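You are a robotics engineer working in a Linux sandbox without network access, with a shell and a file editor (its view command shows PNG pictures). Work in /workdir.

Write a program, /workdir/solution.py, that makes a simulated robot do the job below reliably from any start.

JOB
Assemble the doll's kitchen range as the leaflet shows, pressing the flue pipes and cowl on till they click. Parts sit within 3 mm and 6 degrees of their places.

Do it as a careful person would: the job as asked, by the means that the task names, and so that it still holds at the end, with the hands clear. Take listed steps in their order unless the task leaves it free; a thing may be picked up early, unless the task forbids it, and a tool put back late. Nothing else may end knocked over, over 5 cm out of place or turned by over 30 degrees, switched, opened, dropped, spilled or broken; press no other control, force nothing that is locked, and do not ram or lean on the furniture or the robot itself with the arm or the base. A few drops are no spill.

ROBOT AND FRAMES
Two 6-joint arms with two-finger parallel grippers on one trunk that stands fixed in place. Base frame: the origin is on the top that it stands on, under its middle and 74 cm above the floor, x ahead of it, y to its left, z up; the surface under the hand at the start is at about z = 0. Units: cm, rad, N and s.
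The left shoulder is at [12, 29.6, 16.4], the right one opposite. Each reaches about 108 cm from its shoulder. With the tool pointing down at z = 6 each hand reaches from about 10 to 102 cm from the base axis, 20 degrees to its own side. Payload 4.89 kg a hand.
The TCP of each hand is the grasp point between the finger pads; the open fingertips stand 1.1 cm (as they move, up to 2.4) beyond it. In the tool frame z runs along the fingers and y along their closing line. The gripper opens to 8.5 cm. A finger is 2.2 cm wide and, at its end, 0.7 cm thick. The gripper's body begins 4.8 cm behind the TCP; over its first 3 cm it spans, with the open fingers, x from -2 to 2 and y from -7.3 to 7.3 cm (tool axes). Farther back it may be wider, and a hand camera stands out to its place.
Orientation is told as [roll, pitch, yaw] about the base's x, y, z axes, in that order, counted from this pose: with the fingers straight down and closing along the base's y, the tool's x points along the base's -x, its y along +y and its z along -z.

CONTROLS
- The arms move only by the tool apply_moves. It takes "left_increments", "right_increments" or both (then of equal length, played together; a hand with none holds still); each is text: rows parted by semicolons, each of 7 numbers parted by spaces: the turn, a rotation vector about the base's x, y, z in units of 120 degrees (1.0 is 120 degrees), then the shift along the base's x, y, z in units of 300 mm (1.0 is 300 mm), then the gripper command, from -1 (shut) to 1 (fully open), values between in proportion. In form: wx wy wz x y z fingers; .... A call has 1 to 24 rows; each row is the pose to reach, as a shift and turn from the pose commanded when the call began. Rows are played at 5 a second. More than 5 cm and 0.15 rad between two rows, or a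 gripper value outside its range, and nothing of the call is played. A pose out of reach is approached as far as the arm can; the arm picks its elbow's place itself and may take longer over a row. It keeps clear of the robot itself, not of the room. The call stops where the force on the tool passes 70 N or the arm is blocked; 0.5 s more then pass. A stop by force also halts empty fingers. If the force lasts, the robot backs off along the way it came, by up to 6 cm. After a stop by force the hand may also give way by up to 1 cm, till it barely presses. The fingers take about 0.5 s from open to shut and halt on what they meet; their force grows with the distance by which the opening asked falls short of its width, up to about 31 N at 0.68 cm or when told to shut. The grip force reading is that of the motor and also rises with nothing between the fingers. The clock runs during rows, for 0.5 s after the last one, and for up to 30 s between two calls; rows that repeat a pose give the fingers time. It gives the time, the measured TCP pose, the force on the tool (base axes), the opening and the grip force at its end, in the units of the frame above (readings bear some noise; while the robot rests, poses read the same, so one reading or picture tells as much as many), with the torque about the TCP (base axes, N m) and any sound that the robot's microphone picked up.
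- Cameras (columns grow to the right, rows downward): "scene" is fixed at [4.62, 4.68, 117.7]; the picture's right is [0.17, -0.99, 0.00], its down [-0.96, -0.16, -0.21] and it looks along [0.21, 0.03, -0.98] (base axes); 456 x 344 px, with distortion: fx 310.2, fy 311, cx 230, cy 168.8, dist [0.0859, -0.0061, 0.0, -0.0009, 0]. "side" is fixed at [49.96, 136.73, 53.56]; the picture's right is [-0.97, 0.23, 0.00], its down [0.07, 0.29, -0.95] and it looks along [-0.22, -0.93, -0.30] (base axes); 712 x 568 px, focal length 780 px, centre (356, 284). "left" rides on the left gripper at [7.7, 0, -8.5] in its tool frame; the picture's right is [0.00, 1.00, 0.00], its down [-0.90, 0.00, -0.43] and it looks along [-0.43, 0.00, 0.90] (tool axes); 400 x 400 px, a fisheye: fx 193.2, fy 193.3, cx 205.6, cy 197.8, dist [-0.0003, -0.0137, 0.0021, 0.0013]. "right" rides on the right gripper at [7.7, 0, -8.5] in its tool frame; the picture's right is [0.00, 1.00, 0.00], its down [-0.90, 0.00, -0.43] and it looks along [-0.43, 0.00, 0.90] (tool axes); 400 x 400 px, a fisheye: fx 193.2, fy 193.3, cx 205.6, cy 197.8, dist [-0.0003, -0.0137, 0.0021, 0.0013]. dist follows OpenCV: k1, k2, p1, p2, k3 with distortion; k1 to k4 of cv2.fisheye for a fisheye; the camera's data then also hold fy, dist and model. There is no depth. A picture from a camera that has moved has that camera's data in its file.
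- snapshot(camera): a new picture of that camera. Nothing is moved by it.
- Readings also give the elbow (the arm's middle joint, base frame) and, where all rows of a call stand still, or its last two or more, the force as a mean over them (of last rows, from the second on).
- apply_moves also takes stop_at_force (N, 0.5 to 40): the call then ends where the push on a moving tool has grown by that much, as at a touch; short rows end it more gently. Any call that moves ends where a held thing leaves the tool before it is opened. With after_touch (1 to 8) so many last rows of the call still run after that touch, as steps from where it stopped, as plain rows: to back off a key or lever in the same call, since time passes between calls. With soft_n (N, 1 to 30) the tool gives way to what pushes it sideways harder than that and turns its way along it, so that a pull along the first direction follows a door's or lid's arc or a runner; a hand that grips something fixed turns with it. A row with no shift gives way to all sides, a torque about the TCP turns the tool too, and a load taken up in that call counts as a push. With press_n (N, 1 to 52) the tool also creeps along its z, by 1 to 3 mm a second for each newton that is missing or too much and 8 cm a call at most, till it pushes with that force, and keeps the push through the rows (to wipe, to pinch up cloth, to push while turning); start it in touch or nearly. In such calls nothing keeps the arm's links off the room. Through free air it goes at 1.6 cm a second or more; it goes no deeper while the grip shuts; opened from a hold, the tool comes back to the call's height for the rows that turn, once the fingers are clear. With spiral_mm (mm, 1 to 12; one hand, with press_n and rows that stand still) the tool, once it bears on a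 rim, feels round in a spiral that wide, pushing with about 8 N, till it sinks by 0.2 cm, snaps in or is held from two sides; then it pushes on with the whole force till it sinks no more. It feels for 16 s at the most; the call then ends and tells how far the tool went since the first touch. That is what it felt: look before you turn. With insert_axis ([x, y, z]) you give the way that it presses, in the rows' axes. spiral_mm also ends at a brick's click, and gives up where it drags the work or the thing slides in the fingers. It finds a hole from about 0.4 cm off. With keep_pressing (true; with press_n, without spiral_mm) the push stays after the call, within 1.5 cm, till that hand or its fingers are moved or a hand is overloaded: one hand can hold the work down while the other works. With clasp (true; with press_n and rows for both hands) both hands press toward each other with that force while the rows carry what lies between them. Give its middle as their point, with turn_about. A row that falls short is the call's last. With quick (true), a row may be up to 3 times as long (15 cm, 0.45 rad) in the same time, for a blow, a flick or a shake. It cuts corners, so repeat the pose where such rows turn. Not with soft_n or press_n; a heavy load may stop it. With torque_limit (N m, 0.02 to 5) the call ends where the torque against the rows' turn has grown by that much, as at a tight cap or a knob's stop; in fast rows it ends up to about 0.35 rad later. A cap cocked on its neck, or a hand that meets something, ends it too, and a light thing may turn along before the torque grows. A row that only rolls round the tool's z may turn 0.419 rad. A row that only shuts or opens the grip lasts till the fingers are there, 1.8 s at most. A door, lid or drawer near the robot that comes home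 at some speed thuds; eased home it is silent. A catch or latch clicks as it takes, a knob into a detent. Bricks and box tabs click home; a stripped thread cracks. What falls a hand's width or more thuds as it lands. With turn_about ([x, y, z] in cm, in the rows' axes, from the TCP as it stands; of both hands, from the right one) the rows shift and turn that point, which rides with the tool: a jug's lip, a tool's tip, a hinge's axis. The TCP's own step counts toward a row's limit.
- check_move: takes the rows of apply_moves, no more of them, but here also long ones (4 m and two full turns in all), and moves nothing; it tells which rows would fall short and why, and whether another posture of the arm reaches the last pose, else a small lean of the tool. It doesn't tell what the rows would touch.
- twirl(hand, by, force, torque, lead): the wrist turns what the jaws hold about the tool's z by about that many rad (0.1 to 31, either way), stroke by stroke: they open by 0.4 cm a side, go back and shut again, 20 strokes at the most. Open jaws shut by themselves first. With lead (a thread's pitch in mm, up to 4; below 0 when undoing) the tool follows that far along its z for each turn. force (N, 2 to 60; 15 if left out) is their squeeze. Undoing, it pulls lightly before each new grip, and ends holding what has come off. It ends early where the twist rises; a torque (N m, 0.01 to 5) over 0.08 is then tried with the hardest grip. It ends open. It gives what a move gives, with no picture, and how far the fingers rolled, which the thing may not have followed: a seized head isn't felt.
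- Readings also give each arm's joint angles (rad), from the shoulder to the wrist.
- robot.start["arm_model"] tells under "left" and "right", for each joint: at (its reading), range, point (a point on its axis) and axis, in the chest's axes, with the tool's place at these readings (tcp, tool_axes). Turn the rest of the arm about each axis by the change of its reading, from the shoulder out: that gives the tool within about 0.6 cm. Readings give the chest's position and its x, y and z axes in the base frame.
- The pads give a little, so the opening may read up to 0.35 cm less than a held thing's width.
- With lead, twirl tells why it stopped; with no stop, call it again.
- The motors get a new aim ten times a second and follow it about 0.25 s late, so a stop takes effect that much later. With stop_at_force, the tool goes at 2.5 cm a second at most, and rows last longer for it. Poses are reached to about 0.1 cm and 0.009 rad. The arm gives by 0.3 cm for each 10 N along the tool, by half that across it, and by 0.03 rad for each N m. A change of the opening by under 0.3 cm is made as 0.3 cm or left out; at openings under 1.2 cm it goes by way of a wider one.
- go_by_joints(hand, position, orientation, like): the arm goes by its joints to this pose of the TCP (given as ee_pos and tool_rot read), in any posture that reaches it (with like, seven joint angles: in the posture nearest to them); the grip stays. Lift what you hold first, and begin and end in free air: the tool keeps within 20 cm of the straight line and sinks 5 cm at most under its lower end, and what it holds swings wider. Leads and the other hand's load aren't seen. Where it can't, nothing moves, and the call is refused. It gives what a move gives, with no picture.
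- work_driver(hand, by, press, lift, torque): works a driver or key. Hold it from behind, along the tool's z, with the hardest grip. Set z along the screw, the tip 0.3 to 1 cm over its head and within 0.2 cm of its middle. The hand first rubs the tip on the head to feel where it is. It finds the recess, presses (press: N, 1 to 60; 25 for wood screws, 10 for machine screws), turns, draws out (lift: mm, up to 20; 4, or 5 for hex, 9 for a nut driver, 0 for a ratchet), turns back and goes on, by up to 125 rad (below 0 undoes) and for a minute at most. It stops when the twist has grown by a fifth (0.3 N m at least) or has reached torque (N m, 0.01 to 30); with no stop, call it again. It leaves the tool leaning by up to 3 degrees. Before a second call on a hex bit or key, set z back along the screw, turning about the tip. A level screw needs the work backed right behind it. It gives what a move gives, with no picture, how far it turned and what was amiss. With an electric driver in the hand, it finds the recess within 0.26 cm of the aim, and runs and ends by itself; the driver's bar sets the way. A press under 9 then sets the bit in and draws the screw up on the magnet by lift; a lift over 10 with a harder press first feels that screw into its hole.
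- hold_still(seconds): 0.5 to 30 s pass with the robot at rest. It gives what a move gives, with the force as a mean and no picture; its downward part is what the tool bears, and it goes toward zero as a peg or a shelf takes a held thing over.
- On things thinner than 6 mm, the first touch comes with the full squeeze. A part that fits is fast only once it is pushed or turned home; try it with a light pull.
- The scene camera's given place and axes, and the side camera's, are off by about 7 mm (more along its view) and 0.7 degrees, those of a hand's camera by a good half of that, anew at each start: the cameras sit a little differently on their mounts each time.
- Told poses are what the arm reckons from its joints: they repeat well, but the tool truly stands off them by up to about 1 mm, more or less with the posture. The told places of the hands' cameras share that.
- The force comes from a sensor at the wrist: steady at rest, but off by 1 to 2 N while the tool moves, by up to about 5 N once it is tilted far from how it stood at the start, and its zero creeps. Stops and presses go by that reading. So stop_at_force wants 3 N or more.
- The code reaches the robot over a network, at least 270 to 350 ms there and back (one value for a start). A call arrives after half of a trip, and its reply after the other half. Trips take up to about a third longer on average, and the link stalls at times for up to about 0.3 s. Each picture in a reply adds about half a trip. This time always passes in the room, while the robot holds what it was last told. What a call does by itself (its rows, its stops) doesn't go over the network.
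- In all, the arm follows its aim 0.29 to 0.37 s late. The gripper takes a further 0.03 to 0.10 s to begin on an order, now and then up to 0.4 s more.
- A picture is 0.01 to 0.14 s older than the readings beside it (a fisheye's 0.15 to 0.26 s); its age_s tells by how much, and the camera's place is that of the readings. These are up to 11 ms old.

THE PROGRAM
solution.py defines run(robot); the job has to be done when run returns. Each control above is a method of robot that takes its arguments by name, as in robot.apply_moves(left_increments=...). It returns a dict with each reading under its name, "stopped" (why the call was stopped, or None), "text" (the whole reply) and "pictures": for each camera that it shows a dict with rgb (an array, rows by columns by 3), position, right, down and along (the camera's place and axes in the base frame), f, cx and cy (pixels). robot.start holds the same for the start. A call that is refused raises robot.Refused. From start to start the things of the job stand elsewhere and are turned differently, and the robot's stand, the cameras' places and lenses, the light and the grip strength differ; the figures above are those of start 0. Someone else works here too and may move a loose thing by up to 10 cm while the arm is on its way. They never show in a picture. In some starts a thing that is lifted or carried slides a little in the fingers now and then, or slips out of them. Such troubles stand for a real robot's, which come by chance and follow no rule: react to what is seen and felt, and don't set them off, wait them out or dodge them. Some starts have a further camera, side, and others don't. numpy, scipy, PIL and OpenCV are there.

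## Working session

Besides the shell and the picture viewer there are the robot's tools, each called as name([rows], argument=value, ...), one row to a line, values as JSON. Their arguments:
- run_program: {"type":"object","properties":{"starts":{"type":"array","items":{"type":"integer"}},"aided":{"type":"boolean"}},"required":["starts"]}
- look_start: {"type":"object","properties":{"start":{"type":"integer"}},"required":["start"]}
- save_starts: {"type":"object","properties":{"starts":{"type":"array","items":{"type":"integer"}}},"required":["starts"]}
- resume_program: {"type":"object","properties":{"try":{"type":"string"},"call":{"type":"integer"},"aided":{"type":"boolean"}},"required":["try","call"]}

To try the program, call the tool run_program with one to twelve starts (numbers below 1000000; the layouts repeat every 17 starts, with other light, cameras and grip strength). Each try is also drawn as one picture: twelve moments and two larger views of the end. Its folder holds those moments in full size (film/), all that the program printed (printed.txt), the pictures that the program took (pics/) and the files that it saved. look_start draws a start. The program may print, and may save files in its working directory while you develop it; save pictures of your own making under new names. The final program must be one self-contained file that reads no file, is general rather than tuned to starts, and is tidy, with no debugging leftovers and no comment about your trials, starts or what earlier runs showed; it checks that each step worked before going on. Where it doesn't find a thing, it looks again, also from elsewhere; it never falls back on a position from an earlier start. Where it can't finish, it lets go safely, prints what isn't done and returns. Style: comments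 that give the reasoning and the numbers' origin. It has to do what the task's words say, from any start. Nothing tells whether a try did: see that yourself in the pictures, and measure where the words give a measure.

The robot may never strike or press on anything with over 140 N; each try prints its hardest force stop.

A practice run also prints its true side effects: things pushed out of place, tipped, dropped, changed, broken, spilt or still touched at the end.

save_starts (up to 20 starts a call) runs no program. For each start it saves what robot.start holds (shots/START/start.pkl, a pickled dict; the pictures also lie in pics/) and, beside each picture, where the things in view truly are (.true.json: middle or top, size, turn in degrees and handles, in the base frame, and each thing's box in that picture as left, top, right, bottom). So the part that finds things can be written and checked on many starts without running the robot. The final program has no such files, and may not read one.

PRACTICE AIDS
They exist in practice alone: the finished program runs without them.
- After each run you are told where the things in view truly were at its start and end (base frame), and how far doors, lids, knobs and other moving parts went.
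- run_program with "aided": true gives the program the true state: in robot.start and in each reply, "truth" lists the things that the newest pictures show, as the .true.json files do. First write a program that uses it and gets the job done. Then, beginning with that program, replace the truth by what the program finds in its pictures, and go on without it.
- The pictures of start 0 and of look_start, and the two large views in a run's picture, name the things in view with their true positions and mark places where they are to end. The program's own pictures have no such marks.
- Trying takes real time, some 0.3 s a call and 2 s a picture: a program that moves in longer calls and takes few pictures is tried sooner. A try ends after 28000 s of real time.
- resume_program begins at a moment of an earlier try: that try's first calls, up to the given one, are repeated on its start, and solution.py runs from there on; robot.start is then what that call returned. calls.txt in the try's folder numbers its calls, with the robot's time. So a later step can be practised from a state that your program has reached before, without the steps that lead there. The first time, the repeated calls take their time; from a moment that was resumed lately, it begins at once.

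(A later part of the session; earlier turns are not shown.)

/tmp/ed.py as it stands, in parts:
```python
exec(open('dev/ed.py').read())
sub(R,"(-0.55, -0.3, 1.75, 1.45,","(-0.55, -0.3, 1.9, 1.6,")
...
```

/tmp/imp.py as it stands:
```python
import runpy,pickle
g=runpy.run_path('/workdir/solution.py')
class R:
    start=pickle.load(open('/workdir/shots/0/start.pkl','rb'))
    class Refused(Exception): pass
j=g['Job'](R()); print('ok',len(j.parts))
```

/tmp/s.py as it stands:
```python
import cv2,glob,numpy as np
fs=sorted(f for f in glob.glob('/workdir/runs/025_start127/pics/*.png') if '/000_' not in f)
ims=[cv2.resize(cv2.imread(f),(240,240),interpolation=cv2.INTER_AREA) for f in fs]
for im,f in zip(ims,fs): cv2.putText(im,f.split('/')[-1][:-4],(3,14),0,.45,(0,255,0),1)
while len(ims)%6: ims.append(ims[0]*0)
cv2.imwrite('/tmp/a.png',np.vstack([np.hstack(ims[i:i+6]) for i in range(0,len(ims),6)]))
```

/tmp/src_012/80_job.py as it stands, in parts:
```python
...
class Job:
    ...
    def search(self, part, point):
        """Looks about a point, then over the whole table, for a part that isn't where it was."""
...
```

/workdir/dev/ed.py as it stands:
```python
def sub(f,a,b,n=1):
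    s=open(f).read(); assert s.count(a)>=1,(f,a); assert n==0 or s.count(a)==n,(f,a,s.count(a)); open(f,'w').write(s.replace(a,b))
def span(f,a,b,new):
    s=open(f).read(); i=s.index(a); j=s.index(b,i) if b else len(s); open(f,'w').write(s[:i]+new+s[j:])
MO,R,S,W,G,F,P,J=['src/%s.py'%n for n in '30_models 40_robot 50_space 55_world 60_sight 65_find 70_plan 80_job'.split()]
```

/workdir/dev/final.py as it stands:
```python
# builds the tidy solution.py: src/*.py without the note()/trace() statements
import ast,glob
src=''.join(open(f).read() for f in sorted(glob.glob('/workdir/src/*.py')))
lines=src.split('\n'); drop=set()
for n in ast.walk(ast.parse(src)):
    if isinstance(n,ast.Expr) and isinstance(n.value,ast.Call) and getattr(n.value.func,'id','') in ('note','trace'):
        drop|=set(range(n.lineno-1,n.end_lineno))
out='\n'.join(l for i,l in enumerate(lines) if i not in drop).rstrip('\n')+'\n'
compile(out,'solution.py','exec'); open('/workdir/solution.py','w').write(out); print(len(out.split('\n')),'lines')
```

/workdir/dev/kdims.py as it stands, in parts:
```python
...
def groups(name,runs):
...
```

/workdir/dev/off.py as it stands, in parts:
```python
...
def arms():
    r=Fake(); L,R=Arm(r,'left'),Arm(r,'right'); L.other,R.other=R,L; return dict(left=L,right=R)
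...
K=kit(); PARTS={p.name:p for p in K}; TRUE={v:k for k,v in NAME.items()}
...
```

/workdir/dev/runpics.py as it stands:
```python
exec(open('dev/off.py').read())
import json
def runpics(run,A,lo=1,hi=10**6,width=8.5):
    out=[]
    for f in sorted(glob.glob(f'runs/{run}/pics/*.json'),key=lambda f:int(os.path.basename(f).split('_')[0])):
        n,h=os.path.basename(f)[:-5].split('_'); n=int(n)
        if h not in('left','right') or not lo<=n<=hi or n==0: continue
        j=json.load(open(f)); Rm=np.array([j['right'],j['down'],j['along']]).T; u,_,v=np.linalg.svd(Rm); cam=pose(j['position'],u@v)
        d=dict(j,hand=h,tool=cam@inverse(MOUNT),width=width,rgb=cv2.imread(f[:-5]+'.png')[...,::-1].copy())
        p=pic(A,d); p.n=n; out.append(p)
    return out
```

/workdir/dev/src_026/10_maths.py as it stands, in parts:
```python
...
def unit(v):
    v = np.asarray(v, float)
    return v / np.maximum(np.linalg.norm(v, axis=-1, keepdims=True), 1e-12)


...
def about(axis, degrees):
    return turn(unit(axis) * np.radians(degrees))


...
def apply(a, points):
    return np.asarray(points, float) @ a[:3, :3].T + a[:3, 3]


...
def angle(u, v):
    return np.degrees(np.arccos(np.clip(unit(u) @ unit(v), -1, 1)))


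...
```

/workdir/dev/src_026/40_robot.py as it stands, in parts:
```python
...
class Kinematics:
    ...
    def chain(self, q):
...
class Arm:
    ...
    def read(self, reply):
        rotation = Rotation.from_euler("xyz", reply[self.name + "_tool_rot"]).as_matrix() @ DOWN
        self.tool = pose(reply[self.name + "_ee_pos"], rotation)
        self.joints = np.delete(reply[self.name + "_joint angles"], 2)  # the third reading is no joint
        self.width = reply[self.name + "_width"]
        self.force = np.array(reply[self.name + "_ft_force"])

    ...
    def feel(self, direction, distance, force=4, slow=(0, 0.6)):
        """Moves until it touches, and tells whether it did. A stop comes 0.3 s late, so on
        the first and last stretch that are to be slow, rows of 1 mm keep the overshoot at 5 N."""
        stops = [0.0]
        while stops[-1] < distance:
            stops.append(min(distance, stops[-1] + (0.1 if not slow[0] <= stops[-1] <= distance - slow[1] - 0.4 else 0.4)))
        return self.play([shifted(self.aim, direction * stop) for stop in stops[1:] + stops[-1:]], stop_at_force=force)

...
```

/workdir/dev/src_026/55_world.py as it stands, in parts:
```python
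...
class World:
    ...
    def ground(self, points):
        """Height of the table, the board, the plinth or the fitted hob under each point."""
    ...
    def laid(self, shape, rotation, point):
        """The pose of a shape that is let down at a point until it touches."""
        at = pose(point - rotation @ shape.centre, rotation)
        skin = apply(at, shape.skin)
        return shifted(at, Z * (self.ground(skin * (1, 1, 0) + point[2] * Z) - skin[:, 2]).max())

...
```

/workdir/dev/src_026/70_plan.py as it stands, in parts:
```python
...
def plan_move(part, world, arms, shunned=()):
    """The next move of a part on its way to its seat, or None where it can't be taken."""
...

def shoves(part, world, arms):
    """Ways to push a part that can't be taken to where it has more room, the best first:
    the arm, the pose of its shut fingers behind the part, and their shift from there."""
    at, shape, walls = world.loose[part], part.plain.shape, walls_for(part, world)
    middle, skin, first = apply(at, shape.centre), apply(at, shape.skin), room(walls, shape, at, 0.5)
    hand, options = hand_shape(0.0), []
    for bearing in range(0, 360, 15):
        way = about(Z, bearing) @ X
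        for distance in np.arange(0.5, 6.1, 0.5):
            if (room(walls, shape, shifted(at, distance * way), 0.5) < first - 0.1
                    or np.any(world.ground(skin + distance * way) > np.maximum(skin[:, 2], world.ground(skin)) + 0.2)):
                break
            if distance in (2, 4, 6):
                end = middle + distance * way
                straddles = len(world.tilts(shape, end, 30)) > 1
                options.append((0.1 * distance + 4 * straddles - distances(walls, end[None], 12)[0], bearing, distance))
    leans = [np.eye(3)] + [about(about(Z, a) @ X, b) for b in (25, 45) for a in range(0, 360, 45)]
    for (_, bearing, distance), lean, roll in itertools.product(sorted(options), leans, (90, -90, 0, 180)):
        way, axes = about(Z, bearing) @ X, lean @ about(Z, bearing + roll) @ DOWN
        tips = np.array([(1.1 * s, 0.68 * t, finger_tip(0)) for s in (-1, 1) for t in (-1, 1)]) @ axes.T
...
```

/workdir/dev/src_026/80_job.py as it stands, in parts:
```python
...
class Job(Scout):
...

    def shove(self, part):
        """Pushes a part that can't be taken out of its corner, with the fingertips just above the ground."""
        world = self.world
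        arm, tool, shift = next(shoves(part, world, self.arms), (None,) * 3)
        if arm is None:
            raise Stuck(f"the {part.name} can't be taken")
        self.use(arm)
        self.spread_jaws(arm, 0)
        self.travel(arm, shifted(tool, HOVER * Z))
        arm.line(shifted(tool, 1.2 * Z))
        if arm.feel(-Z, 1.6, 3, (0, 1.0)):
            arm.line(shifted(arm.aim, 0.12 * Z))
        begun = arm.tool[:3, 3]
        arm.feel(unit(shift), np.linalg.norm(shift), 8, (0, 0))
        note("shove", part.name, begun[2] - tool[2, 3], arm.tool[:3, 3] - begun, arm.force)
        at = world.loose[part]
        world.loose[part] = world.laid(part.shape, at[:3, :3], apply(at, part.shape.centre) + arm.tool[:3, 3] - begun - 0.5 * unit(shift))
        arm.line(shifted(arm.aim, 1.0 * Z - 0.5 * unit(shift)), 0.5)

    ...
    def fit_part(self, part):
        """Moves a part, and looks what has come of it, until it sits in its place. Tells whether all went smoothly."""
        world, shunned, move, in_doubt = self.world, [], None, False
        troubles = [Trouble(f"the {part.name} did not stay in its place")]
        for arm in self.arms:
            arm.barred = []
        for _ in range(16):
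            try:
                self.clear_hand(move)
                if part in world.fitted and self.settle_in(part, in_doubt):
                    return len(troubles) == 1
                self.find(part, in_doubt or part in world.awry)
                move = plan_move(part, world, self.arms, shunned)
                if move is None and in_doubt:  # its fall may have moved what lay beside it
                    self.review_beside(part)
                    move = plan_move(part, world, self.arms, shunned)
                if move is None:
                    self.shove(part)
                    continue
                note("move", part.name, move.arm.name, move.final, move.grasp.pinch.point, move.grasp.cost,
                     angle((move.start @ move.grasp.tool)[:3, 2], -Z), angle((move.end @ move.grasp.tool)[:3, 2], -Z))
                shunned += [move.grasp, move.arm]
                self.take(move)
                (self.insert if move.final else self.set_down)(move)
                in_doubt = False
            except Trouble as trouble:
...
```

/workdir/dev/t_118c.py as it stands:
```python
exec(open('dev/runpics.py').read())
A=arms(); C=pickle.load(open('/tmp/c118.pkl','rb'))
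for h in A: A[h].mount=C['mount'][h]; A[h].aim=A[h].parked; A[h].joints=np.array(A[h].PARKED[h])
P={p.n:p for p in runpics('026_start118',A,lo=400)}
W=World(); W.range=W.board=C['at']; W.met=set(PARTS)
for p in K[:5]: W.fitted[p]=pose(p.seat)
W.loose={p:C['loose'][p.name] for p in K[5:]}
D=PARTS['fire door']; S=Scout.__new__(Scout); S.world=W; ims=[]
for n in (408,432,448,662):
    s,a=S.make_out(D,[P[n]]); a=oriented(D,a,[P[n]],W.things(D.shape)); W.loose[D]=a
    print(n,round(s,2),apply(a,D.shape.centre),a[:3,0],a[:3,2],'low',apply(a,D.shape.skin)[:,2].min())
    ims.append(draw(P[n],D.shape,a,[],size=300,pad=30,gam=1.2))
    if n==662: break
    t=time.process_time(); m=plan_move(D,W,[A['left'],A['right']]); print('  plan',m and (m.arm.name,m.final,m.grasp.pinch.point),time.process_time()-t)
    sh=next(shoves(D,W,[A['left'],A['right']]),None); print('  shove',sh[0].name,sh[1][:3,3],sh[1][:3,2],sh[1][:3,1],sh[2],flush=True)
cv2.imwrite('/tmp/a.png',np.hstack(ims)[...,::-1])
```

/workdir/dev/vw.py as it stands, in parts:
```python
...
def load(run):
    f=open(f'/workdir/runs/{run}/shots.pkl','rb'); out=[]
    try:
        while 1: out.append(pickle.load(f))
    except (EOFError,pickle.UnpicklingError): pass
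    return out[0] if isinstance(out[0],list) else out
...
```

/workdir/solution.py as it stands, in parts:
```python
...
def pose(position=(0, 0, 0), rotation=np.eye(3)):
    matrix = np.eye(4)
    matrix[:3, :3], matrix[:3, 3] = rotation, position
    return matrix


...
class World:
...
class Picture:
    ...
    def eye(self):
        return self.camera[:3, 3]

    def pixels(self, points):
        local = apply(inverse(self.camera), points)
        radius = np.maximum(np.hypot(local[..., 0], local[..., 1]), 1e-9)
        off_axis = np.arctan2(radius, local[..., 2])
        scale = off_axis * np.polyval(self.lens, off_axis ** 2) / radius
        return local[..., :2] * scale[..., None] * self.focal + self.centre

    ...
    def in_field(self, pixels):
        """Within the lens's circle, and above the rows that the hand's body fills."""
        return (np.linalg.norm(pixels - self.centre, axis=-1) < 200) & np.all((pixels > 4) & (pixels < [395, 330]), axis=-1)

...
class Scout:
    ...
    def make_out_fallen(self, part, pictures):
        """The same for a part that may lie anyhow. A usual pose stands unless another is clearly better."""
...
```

View /tmp/a.png

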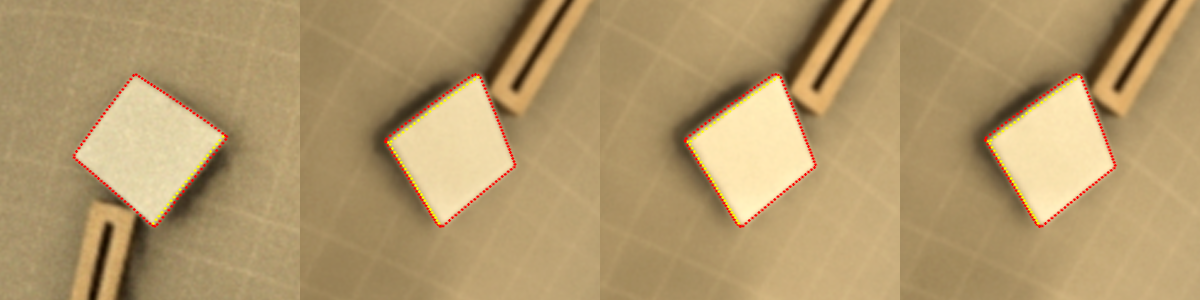

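```bash
cd /workdir && cat > /tmp/e6.py <<'EOF'
exec(open('dev/ed.py').read())
sub(J,'''    def shove(self, part):
        """Pushes a part that can't be taken out of its corner, with the fingertips just above the ground."""
        world = self.world
        arm, tool, shift = next(shoves(part, world, self.arms), (None,) * 3)
''','''    def shove(self, part, balked):
        """Pushes a part that can't be taken out of its corner, with the fingertips just above the ground.
        A way on which the fingers are soon stopped joins the balked ones, and others are tried before it."""
        world = self.world
        choices = (shoves(part, world, self.arms, avoided) for avoided in (balked, ()))
        arm, tool, shift = next(itertools.chain.from_iterable(choices), (None,) * 3)
''')
sub(J,'''        arm.feel(unit(shift), np.linalg.norm(shift), 8, (0, 0))
''','''        if arm.feel(unit(shift), np.linalg.norm(shift), 8, (0, 0)) and np.linalg.norm(arm.tool[:3, 3] - begun) < 2:
            balked.append(unit(shift))
''')
sub(J,'self.shove(part)','self.shove(part, balked)')
sub(J,'world, shunned, move, in_doubt = self.world, [], None, False','world, shunned, balked, move, in_doubt = self.world, [], [], None, False')
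sub(P,'def shoves(part, world, arms):','def shoves(part, world, arms, avoided=()):')
sub(P,'''        way = about(Z, bearing) @ X
        for distance in np.arange(0.5, 6.1, 0.5):
''','''        way = about(Z, bearing) @ X
        if any(angle(way, other) < 35 for other in avoided):
            continue
        for distance in np.arange(0.5, 6.1, 0.5):
''')
EOF
python3 /tmp/e6.py
cat >> dev/t_118c.py <<'EOF'
balked=[]
for i in range(5):
    sh=next(shoves(D,W,[A['left'],A['right']],balked),None)
    if sh is None: print('none'); break
    print('  next',sh[0].name,sh[1][:3,3],sh[1][:3,2],sh[1][:3,1],sh[2],flush=True); balked.append(unit(sh[2]))
    keep=W.loose[D]; W.loose[D]=W.laid(D.shape,keep[:3,:3],apply(keep,D.shape.centre)+sh[2]*.7); m=plan_move(D,W,[A['left'],A['right']]); print('    then plan',m is not None); W.loose[D]=keep
EOF
timeout 100 ./py dev/t_118c.py | tail -10
for d in runs/026_* runs/025_start119 runs/025_start127; do echo $d $(stat -c %y $d/pics/000_left.png | cut -c12-19) $(stat -c %y $d/calls.txt | cut -c12-19) $(wc -l < $d/calls.txt); done
```

```text
  plan None 0.5892762360000008
  shove left [35.16  36.921  3.817] [-0.299 -0.299 -0.906] [-0.517  0.849 -0.109] [5.629 3.25  0.   ]
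662 0.83 [38.204 38.364  1.286] [-0.288  0.132  0.949] [-0.401 -0.916  0.005] low 0.9056182437807657
  next left [35.203 36.938  3.817] [-0.299 -0.299 -0.906] [-0.517  0.849 -0.109] [5.629 3.25  0.   ]
    then plan True
  next left [41.245 35.324  3.521] [ 0.  0. -1.] [ 0.707 -0.707  0.   ] [-4.596  4.596  0.   ]
    then plan True
  next left [34.823 39.27   3.521] [ 0.  0. -1.] [-0.966  0.259  0.   ] [ 6.279 -1.682  0.   ]
    then plan True
none
runs/026_start118 00:00:00 00:00:00 622
runs/026_start127 00:00:00 00:00:00 936
runs/026_start129 00:00:00 00:00:00 819
runs/026_start130 00:00:00 00:00:00 958
runs/026_start131 00:00:00 00:00:00 930
runs/026_start132 00:00:00 00:00:00 854
runs/026_start133 00:00:00 00:00:00 989
runs/026_start134 00:00:00 00:00:00 1054
runs/026_start135 00:00:00 00:00:00 945
runs/026_start136 00:00:00 00:00:00 934
runs/026_start137 00:00:00 00:00:00 1141
runs/026_start138 00:00:00 00:00:00 1272
runs/025_start119 00:00:00 00:00:00 1813
runs/025_start127 00:00:00 00:00:00 84
```

```bash
cd /workdir && cat > /tmp/e7.py <<'EOF'
exec(open('dev/ed.py').read())
sub(J,''' and np.linalg.norm(arm.tool[:3, 3] - begun) < 2:''',':')
sub(J,'''A way on which the fingers are soon stopped joins the balked ones, and others are tried before it.''','''A way on which the fingers are stopped joins the balked ones, and others are tried before it.''')
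EOF
python3 /tmp/e7.py; python3 dev/final.py && python3 dev/lint.py | tail -4; python3 /tmp/imp.py; diff dev/final_026.py solution.py; for d in runs/02[1256]_*; do tail -1 $d/calls.txt | awk '{printf "%d ",$2}'; done; echo
```

```text
2592 lines
never used ['run']
undefined set() unused imports set()
long lines 12 152
0 triple blanks
ok 14
1932c1932
< def shoves(part, world, arms):
---
> def shoves(part, world, arms, avoided=()):
1939a1940,1941
>         if any(angle(way, other) < 35 for other in avoided):
>             continue
2421,2422c2423,2425
<     def shove(self, part):
<         """Pushes a part that can't be taken out of its corner, with the fingertips just above the ground."""
---
>     def shove(self, part, balked):
>         """Pushes a part that can't be taken out of its corner, with the fingertips just above the ground.
>         A way on which the fingers are stopped joins the balked ones, and others are tried before it."""
2424c2427,2428
<         arm, tool, shift = next(shoves(part, world, self.arms), (None,) * 3)
---
>         choices = (shoves(part, world, self.arms, avoided) for avoided in (balked, ()))
>         arm, tool, shift = next(itertools.chain.from_iterable(choices), (None,) * 3)
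2434c2438,2439
<         arm.feel(unit(shift), np.linalg.norm(shift), 8, (0, 0))
---
>         if arm.feel(unit(shift), np.linalg.norm(shift), 8, (0, 0)):
>             balked.append(unit(shift))
2512c2517
<         world, shunned, move, in_doubt = self.world, [], None, False
---
>         world, shunned, balked, move, in_doubt = self.world, [], [], None, False
2527c2532
<                     self.shove(part)
---
>                     self.shove(part, balked)
1482 1633 1484 2053 2257 1541 1386 877 1581 2222 1354 1963 2202 1490 1636 1647 1871 1540 794 1124 1549 616 1694 1476 1489 1918 2999 1459 1592 1565 1704 1800 1582 1712 122 2165 1108 1668 1462 1769 1678 1515 1849 1930 1755 1635 2150 2540 
```

```bash
cd /workdir && cp solution.py dev/final_027.py
```

```text
(no output)
```

run_program(starts=[118,152])

```text
start 118: the program ran to its end; ended at 2467 s after 1284 calls; force stops 0; side effects: none; picture: runs/027_start118/film.png
truly, at the start (base frame, cm): fire grate middle [8.3, 6.0, 0.7], turned 51.0 degrees; glowing coal heap middle [5.0, 23.8, 0.9], turned -21.0 degrees; loaf tin middle [10.1, 27.3, 1.1], turned -89.0 degrees; ash pan middle [30.1, 22.0, 1.8], turned -90.0 degrees; fire door panel middle [38.1, 38.3, 1.3], turned -23.0 degrees; oven door panel middle [37.0, 32.0, 3.7], turned -90.0 degrees; hob plate middle [39.1, 19.5, 1.9], turned -90.0 degrees; hotplate cover middle [19.8, -33.0, 1.5], turned 147.0 degrees; stew pot middle [16.1, -21.7, 1.6], turned -61.0 degrees; stew pot lid middle [26.3, -28.9, 1.9], turned 26.0 degrees; tiny kettle middle [43.4, -2.0, 3.0], turned 41.0 degrees; long flue pipe middle [26.9, -6.7, 1.7], turned -107.0 degrees; brass flue pipe middle [41.5, -18.1, 1.7], turned 130.0 degrees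; flue cowl middle [39.5, 5.7, 2.0], turned 70.0 degrees; range leaflet middle [60.7, 4.9, 13.3], turned -88.0 degrees; beige project board middle [33.5, 7.0, 1.1], turned -90.0 degrees
truly, at the end (base frame, cm): fire grate middle [25.5, 10.7, 6.2], turned -90.0 degrees; glowing coal heap middle [25.5, 10.7, 6.7], turned -80.0 degrees; loaf tin middle [25.3, 4.6, 4.8], turned -90.0 degrees; ash pan middle [24.2, 10.7, 4.6], turned -90.0 degrees; fire door panel middle [22.3, 10.7, 7.4], turned -90.0 degrees; oven door panel middle [22.3, 4.5, 6.5], turned -90.0 degrees; hob plate middle [25.2, 6.9, 9.8], turned -90.0 degrees; hotplate cover middle [19.8, -33.1, 1.5], turned 147.0 degrees; stew pot middle [24.6, 7.0, 10.8], turned 90.0 degrees; stew pot lid middle [26.3, -28.9, 1.9], turned 26.0 degrees; tiny kettle middle [43.4, -2.0, 3.0], turned 41.0 degrees; long flue pipe middle [27.1, 6.9, 13.0], turned -72.0 degrees; brass flue pipe middle [27.1, 6.9, 17.0], turned -28.0 degrees; flue cowl middle [27.1, 6.9, 19.0], turned 56.0 degrees
Looking for the ash pan again, since stopped in row 7 (right hand): the held thing left the tool; the commanded pose is now the measured one.
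Looking for the ash pan again, since stopped in row 6 (left hand): the held thing left the tool; the commanded pose is now the measured one.
Looking for the cover again, since the cover was not found.
Looking for the cover again, since the cover was not found.
Looking for the cover again, since the cover was not found.
Stopped, since the cover was not found. Not done: cover, kettle, lid

start 152: the program ran to its end; ended at 1940 s after 1040 calls; force stops 0; side effects: none; picture: runs/027_start152/film.png
truly, at the start (base frame, cm): fire grate middle [8.3, 6.0, 0.7], turned 51.0 degrees; glowing coal heap middle [5.0, 23.8, 0.9], turned -21.0 degrees; loaf tin middle [10.1, 27.3, 1.1], turned -89.0 degrees; ash pan middle [30.1, 22.0, 1.8], turned -90.0 degrees; fire door panel middle [38.1, 38.3, 1.3], turned -23.0 degrees; oven door panel middle [37.0, 32.0, 3.7], turned -90.0 degrees; hob plate middle [39.1, 19.5, 1.9], turned -90.0 degrees; hotplate cover middle [19.8, -33.0, 1.5], turned 147.0 degrees; stew pot middle [16.1, -21.7, 1.6], turned -61.0 degrees; stew pot lid middle [26.3, -28.9, 1.9], turned 26.0 degrees; tiny kettle middle [43.4, -2.0, 3.0], turned 41.0 degrees; long flue pipe middle [26.9, -6.7, 1.7], turned -107.0 degrees; brass flue pipe middle [41.5, -18.1, 1.7], turned 130.0 degrees; flue cowl middle [39.5, 5.7, 2.0], turned 70.0 degrees; range leaflet middle [60.7, 4.9, 13.3], turned -88.0 degrees; beige project board middle [33.5, 7.0, 1.1], turned -90.0 degrees
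truly, at the end (base frame, cm): fire grate middle [25.4, 10.7, 6.2], turned -90.0 degrees; glowing coal heap middle [25.4, 10.7, 6.7], turned -118.0 degrees; loaf tin middle [25.4, 4.6, 4.8], turned -90.0 degrees; ash pan middle [24.2, 10.7, 4.6], turned -90.0 degrees; fire door panel middle [22.4, 10.7, 7.4], turned -91.0 degrees; oven door panel middle [22.3, 4.6, 6.5], turned -90.0 degrees; hob plate middle [25.1, 7.1, 9.8], turned -90.0 degrees; hotplate cover middle [24.4, 11.1, 10.6], turned -7.0 degrees; stew pot middle [24.5, 7.1, 10.8], turned 90.0 degrees; stew pot lid middle [24.4, 7.0, 12.5], turned 146.0 degrees; tiny kettle middle [24.5, 2.5, 11.6], turned -90.0 degrees; long flue pipe middle [27.0, 7.1, 13.0], turned -19.0 degrees; brass flue pipe middle [27.0, 7.1, 17.0], turned 156.0 degrees; flue cowl middle [27.0, 7.1, 19.0], turned 69.0 degrees
Looking for the coal again, since the coal was not gripped.
The range is assembled.
```

```bash
cd /workdir && cmp solution.py dev/final_027.py && echo "027 on disk" && cat > dev/t_118d.py <<'EOF'
exec(open('dev/runpics.py').read())
A=arms(); C=pickle.load(open('/tmp/c118.pkl','rb'))
for h in A: A[h].mount=C['mount'][h]
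P=runpics('027_start118',A,lo=900); T=np.array([19.8,-33.05,1.5])
near=[p for p in P if np.linalg.norm(p.eye-T)<21]
print([(p.n,p.arm.name[0],p.eye.round(0).tolist()) for p in near])
print(' | '.join('%d%s %.0f,%.0f,%.0f'%(p.n,p.arm.name[0],*p.eye) for p in P[-150:-60]))
c=PARTS['cover']; ims=[]
for p in near[:8]:
    lo=p.pixels(T)-40; z=3.75; M=np.array([[z,0,-z*lo[0]],[0,z,-z*lo[1]]])
    im=cv2.warpAffine(p.d['rgb'],M,(300,300),flags=cv2.INTER_CUBIC); cv2.putText(im,str(p.n),(5,15),0,.5,(255,0,0)); ims.append(im)
while len(ims)<8: ims.append(np.zeros((300,300,3),np.uint8))
cv2.imwrite('/tmp/a.png',np.vstack([np.hstack(ims[i:i+4]) for i in (0,4)])[...,::-1])
EOF
timeout 100 ./py dev/t_118d.py
```

```text
027 on disk
[(1034, 'l', [26.0, -31.0, 17.0]), (1039, 'l', [27.0, -29.0, 16.0]), (1042, 'l', [27.0, -30.0, 17.0]), (1045, 'l', [24.0, -37.0, 22.0]), (1048, 'l', [25.0, -35.0, 21.0]), (1051, 'l', [25.0, -37.0, 21.0]), (1158, 'r', [26.0, -30.0, 17.0]), (1163, 'r', [14.0, -28.0, 17.0]), (1166, 'r', [18.0, -31.0, 19.0]), (1170, 'r', [22.0, -38.0, 17.0]), (1175, 'r', [19.0, -36.0, 18.0]), (1178, 'r', [19.0, -32.0, 19.0]), (1285, 'l', [26.0, -31.0, 17.0]), (1290, 'l', [27.0, -29.0, 16.0]), (1293, 'l', [27.0, -30.0, 17.0]), (1296, 'l', [24.0, -37.0, 22.0]), (1299, 'l', [25.0, -35.0, 21.0]), (1302, 'l', [25.0, -36.0, 21.0])]
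903r 15,7,21 | 917r 15,11,22 | 920r 21,1,24 | 923r 13,5,20 | 926r 29,12,24 | 929r -5,32,18 | 932r -7,30,25 | 935r -1,32,24 | 941r 21,18,17 | 946r 8,21,17 | 949r 13,9,17 | 952r 42,-0,26 | 955r 42,-20,26 | 958r 42,-40,26 | 961r 26,-40,26 | 964r 26,-20,26 | 967r 11,-17,25 | 970r 31,-5,25 | 979l 42,40,26 | 982l 42,20,26 | 985l 26,20,26 | 988l 26,40,26 | 992l 16,54,26 | 995l 6,24,26 | 998l 10,2,26 | 1001l 17,28,16 | 1006l 15,30,17 | 1011l 10,27,17 | 1016l 16,27,16 | 1021l 14,28,18 | 1026l 9,26,17 | 1034l 26,-31,17 | 1039l 27,-29,16 | 1042l 27,-30,17 | 1045l 24,-37,22 | 1048l 25,-35,21 | 1051l 25,-37,21 | 1056l -2,27,18 | 1059l -12,33,17 | 1064l -7,21,17 | 1071l 52,-17,18 | 1074l 44,-15,17 | 1078l 49,-27,17 | 1083l 42,40,26 | 1086l 42,20,26 | 1089l 26,20,26 | 1092l 26,40,26 | 1095l 16,54,26 | 1098l 6,24,26 | 1101l 10,2,26
```

View /tmp/a.png

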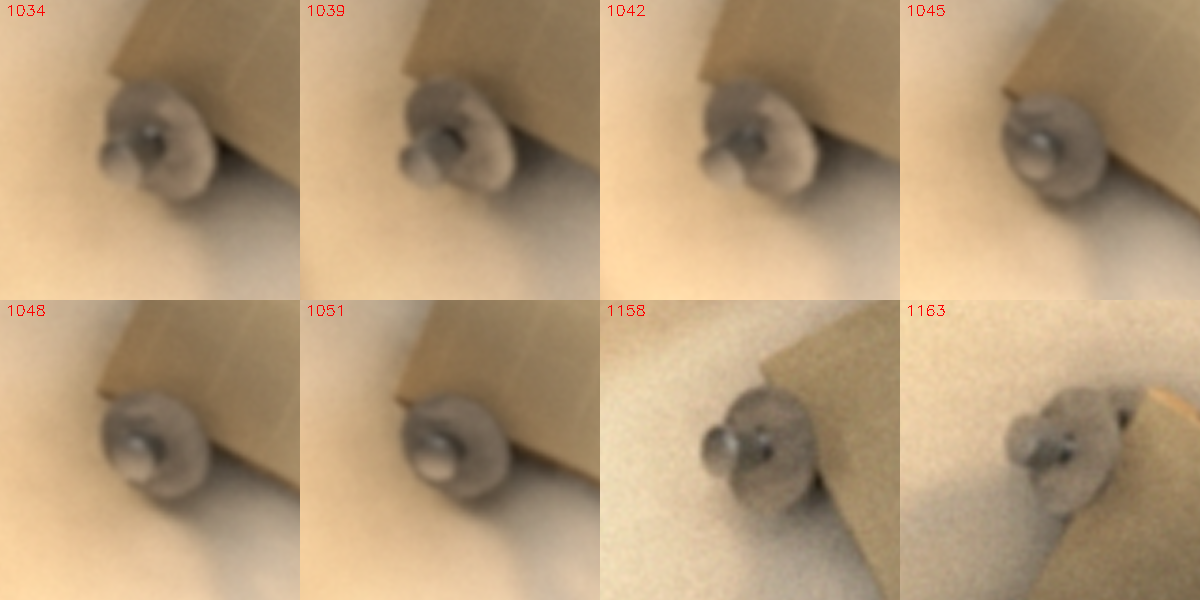

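View /workdir/runs/027_start152/film.png

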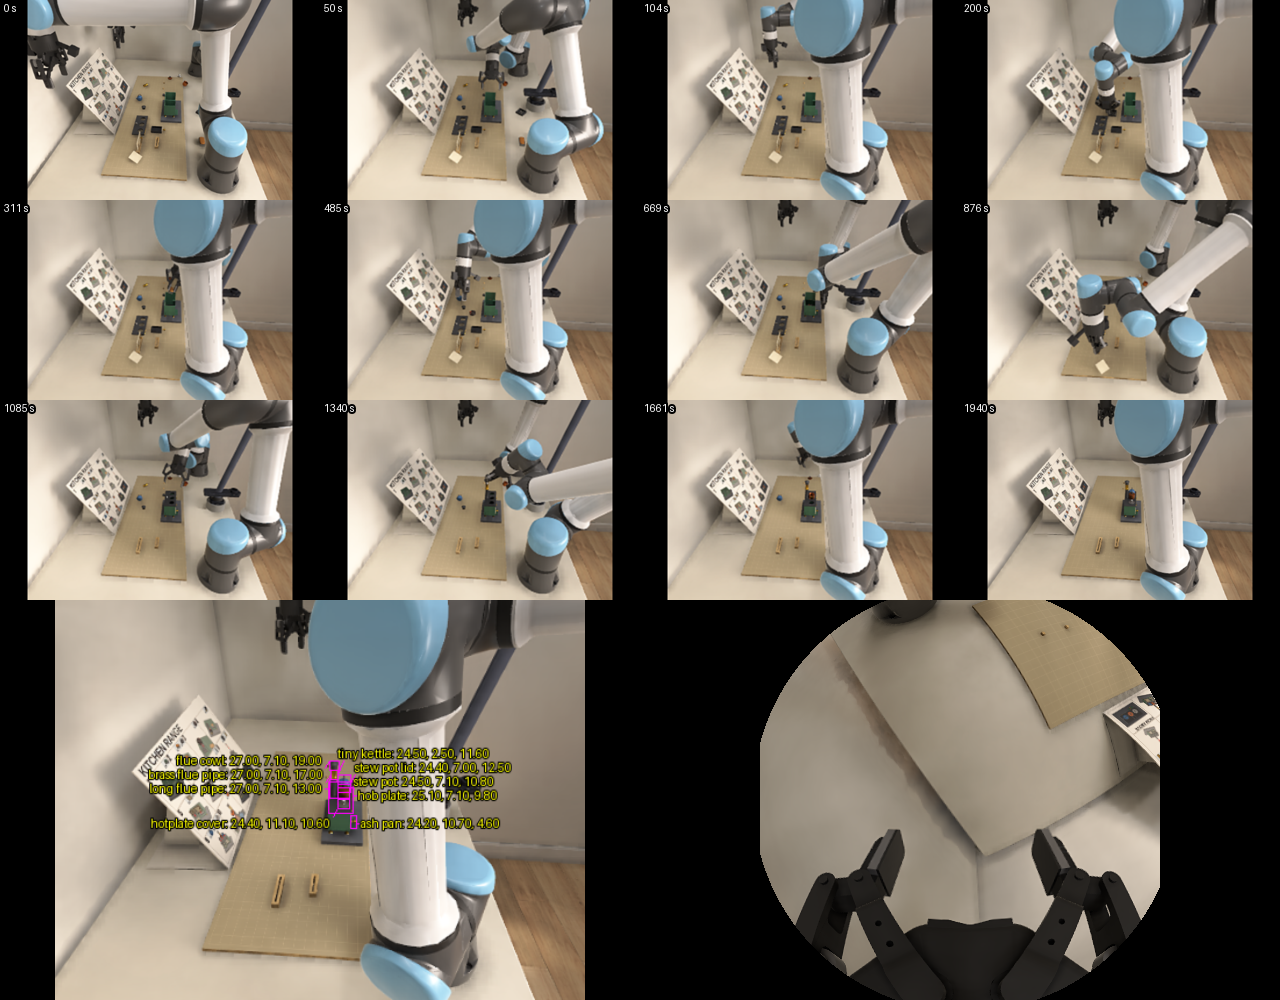

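```bash
cd /workdir && cat > dev/t_118e.py <<'EOF'
exec(open('dev/runpics.py').read())
DEBUG=True
A=arms(); C=pickle.load(open('/tmp/c118.pkl','rb'))
for h in A: A[h].mount=C['mount'][h]
P={p.n:p for p in runpics('027_start118',A,lo=1030,hi=1180)}
W=World(); W.range=W.board=C['at']; W.met=set(PARTS)
for p in K[:11]: W.fitted[p]=pose(p.seat)
W.loose={PARTS[n]:C['loose'][n] for n in ('kettle','lid')}
c=PARTS['cover']; S=Scout.__new__(Scout); S.world=W; S.parts=K
for ns in ((1034,1039),(1034,1039,1042),(1158,1163),(1158,1163,1166)):
    W.loose[c]=pose(np.array([19.6,-32.4,1.6])-c.shape.centre)
    s,a=S.make_out_fallen(c,[P[n] for n in ns]); print(ns,round(s,2),None if a is None else apply(a,c.shape.centre),flush=True)
EOF
timeout 120 ./py dev/t_118e.py; cmp solution.py dev/final_027.py && cmp solution.py runs/027_start152/solution.py && echo "final file = the one that last ran"; grep -nE "open\(|pickle|truth|note\(|trace" solution.py
```

```text
hunt cover 0.21438062222410192 0 0.11475202501120363 0.744199175881477 [ 19.631 -33.104   1.445] [-0.007 -0.522  0.853]
(1034, 1039) 0.21 [ 19.633 -33.101   1.468]
hunt cover 0.21046808613460682 0 0.12443284602487341 0.7407100234511621 [ 19.632 -33.101   1.435] [-0.007 -0.519  0.855]
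(1034, 1039, 1042) 0.21 [ 19.636 -33.098   1.457]
hunt cover 0.1656655568481879 0 0.11250657650242996 0.7607959457952982 [ 19.728 -33.095   1.376] [-0.01  -0.52   0.854]
(1158, 1163) 0.17 [ 20.441 -33.218   1.48 ]
hunt cover 0.15148355995412338 0 0.11359578510873004 0.7313628690667564 [ 19.701 -33.089   1.401] [-0.015 -0.527  0.85 ]
(1158, 1163, 1166) 0.15 [ 20.453 -33.222   1.471]
final file = the one that last ran
74:    cosine = (np.trace(a[:3, :3].T @ b[:3, :3]) - 1) / 2
```

```bash
cd /workdir && grep -H " hunt " runs/0{19,20,21,22,23,24}_*/log.txt | python3 -c "
import sys,re
rows=[]
for l in sys.stdin:
    run=l.split('/')[1]; m=re.search(r':\s*(\d+) p.*hunt ([a-z ]+?) (-?[\d.]+) (-?[\d.]+) (-?[\d.]+) (-?[\d.]+) (.*)',l)
    if not m: continue
    s,u,b,f=map(float,m.groups()[2:6])
    if 0.05<b<=0.16 and b>u+0.04 and f>0.6: rows.append((f,b,s,m.group(2),run[:3]+run[9:],m.group(1),m.group(7)[:60]))
print(len(rows))
for r in sorted(rows): print(*r)
"
```

```text
12
0.62 0.1 0.0 loaf tin 023200 1101 (27.52 1.16 1.46) (-0.08 -0.79 -0.60)
0.62 0.11 0.0 loaf tin 023206 553 (24.62 4.11 5.18) (-0.28 -0.96 -0.00)
0.63 0.1 0.0 loaf tin 023212 348 (21.44 -4.79 -0.66) (0.80 -0.46 -0.39)
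0.63 0.13 0.15 loaf tin 023200 1025 (54.47 17.28 5.78) (0.77 0.11 -0.62)
0.69 0.07 0.0 ash pan 024220 195 (27.89 8.10 1.68) (0.09 -0.31 -0.95)
0.69 0.14 0.0 fire door 023208 3094 (28.75 46.05 -1.54) (0.34 -0.21 -0.92)
0.75 0.06 0.61 oven door 023206 1552 (40.11 34.65 -0.43) (0.79 -0.57 0.23)
0.75 0.09 0.0 lid 023203 2857 (24.83 5.72 10.83) (-0.56 -0.71 0.41)
0.75 0.13 0.0 cover 023201 1017 (27.45 -7.80 1.87) (-0.69 -0.12 0.72)
0.83 0.08 0.0 cowl 023203 641 (28.61 6.44 1.20) (-0.37 -0.11 0.92)
0.96 0.11 0.0 lid 023203 2872 (29.82 10.70 8.45) (-0.95 0.12 0.28)
0.97 0.12 -0.13 cover 024224 590 (25.19 3.95 3.83) (0.01 0.88 -0.47)
```

```bash
cd /workdir && cat > dev/t_135.py <<'EOF'
exec(open('dev/runpics.py').read())
A=arms(); P=runpics('026_start135',A,lo=300,hi=800); T=np.array([25.3,7.5,6.5])
near=[p for p in P if np.linalg.norm(p.eye-T)<24 and p.eye[2]-T[2]>1.3*np.hypot(*(p.eye-T)[:2]) and p.in_field(p.pixels(T))]
print([p.n for p in near]); pick=[near[i] for i in np.linspace(0,len(near)-1,8).astype(int)]; ims=[]
for p in pick:
    lo=p.pixels(T)-85; z=300/170; M=np.array([[z,0,-z*lo[0]],[0,z,-z*lo[1]]])
    im=cv2.warpAffine((255*(p.d['rgb']/255.)**.7).astype(np.uint8),M,(300,300),flags=cv2.INTER_CUBIC); cv2.putText(im,str(p.n),(5,15),0,.5,(255,0,0)); ims.append(im)
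cv2.imwrite('/tmp/a.png',np.vstack([np.hstack(ims[i:i+4]) for i in (0,4)])[...,::-1])
EOF
timeout 60 ./py dev/t_135.py; cmp solution.py runs/027_start152/solution.py && echo same
```

```text
[339, 358, 471, 502, 523, 536, 539, 609, 612, 687, 784, 787, 793, 796, 800]
same
```

View /tmp/a.png

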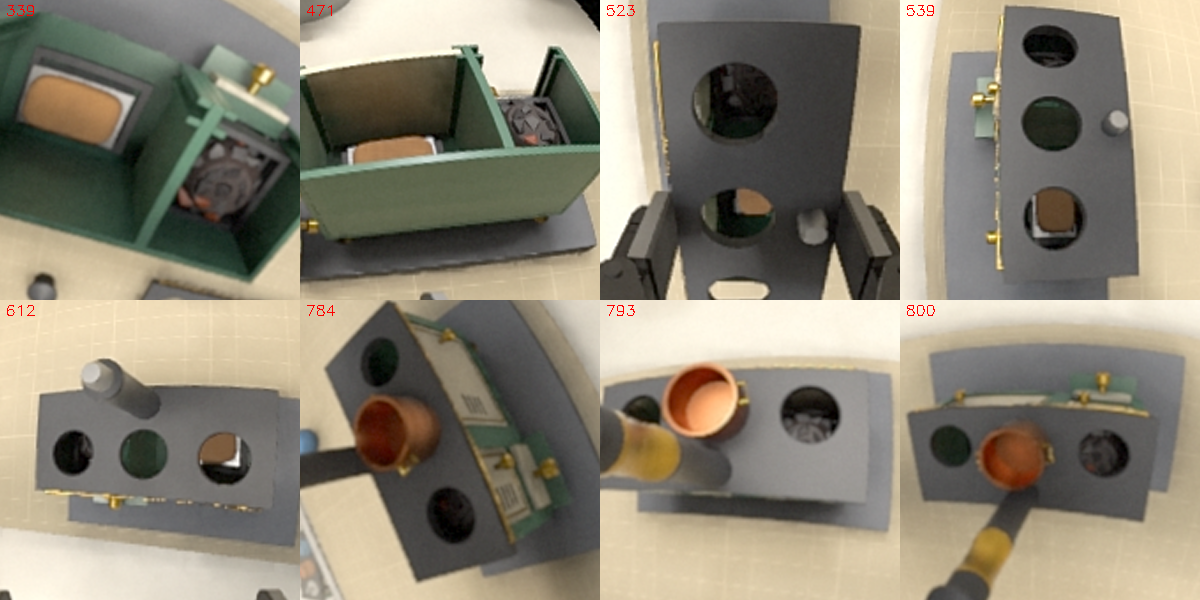

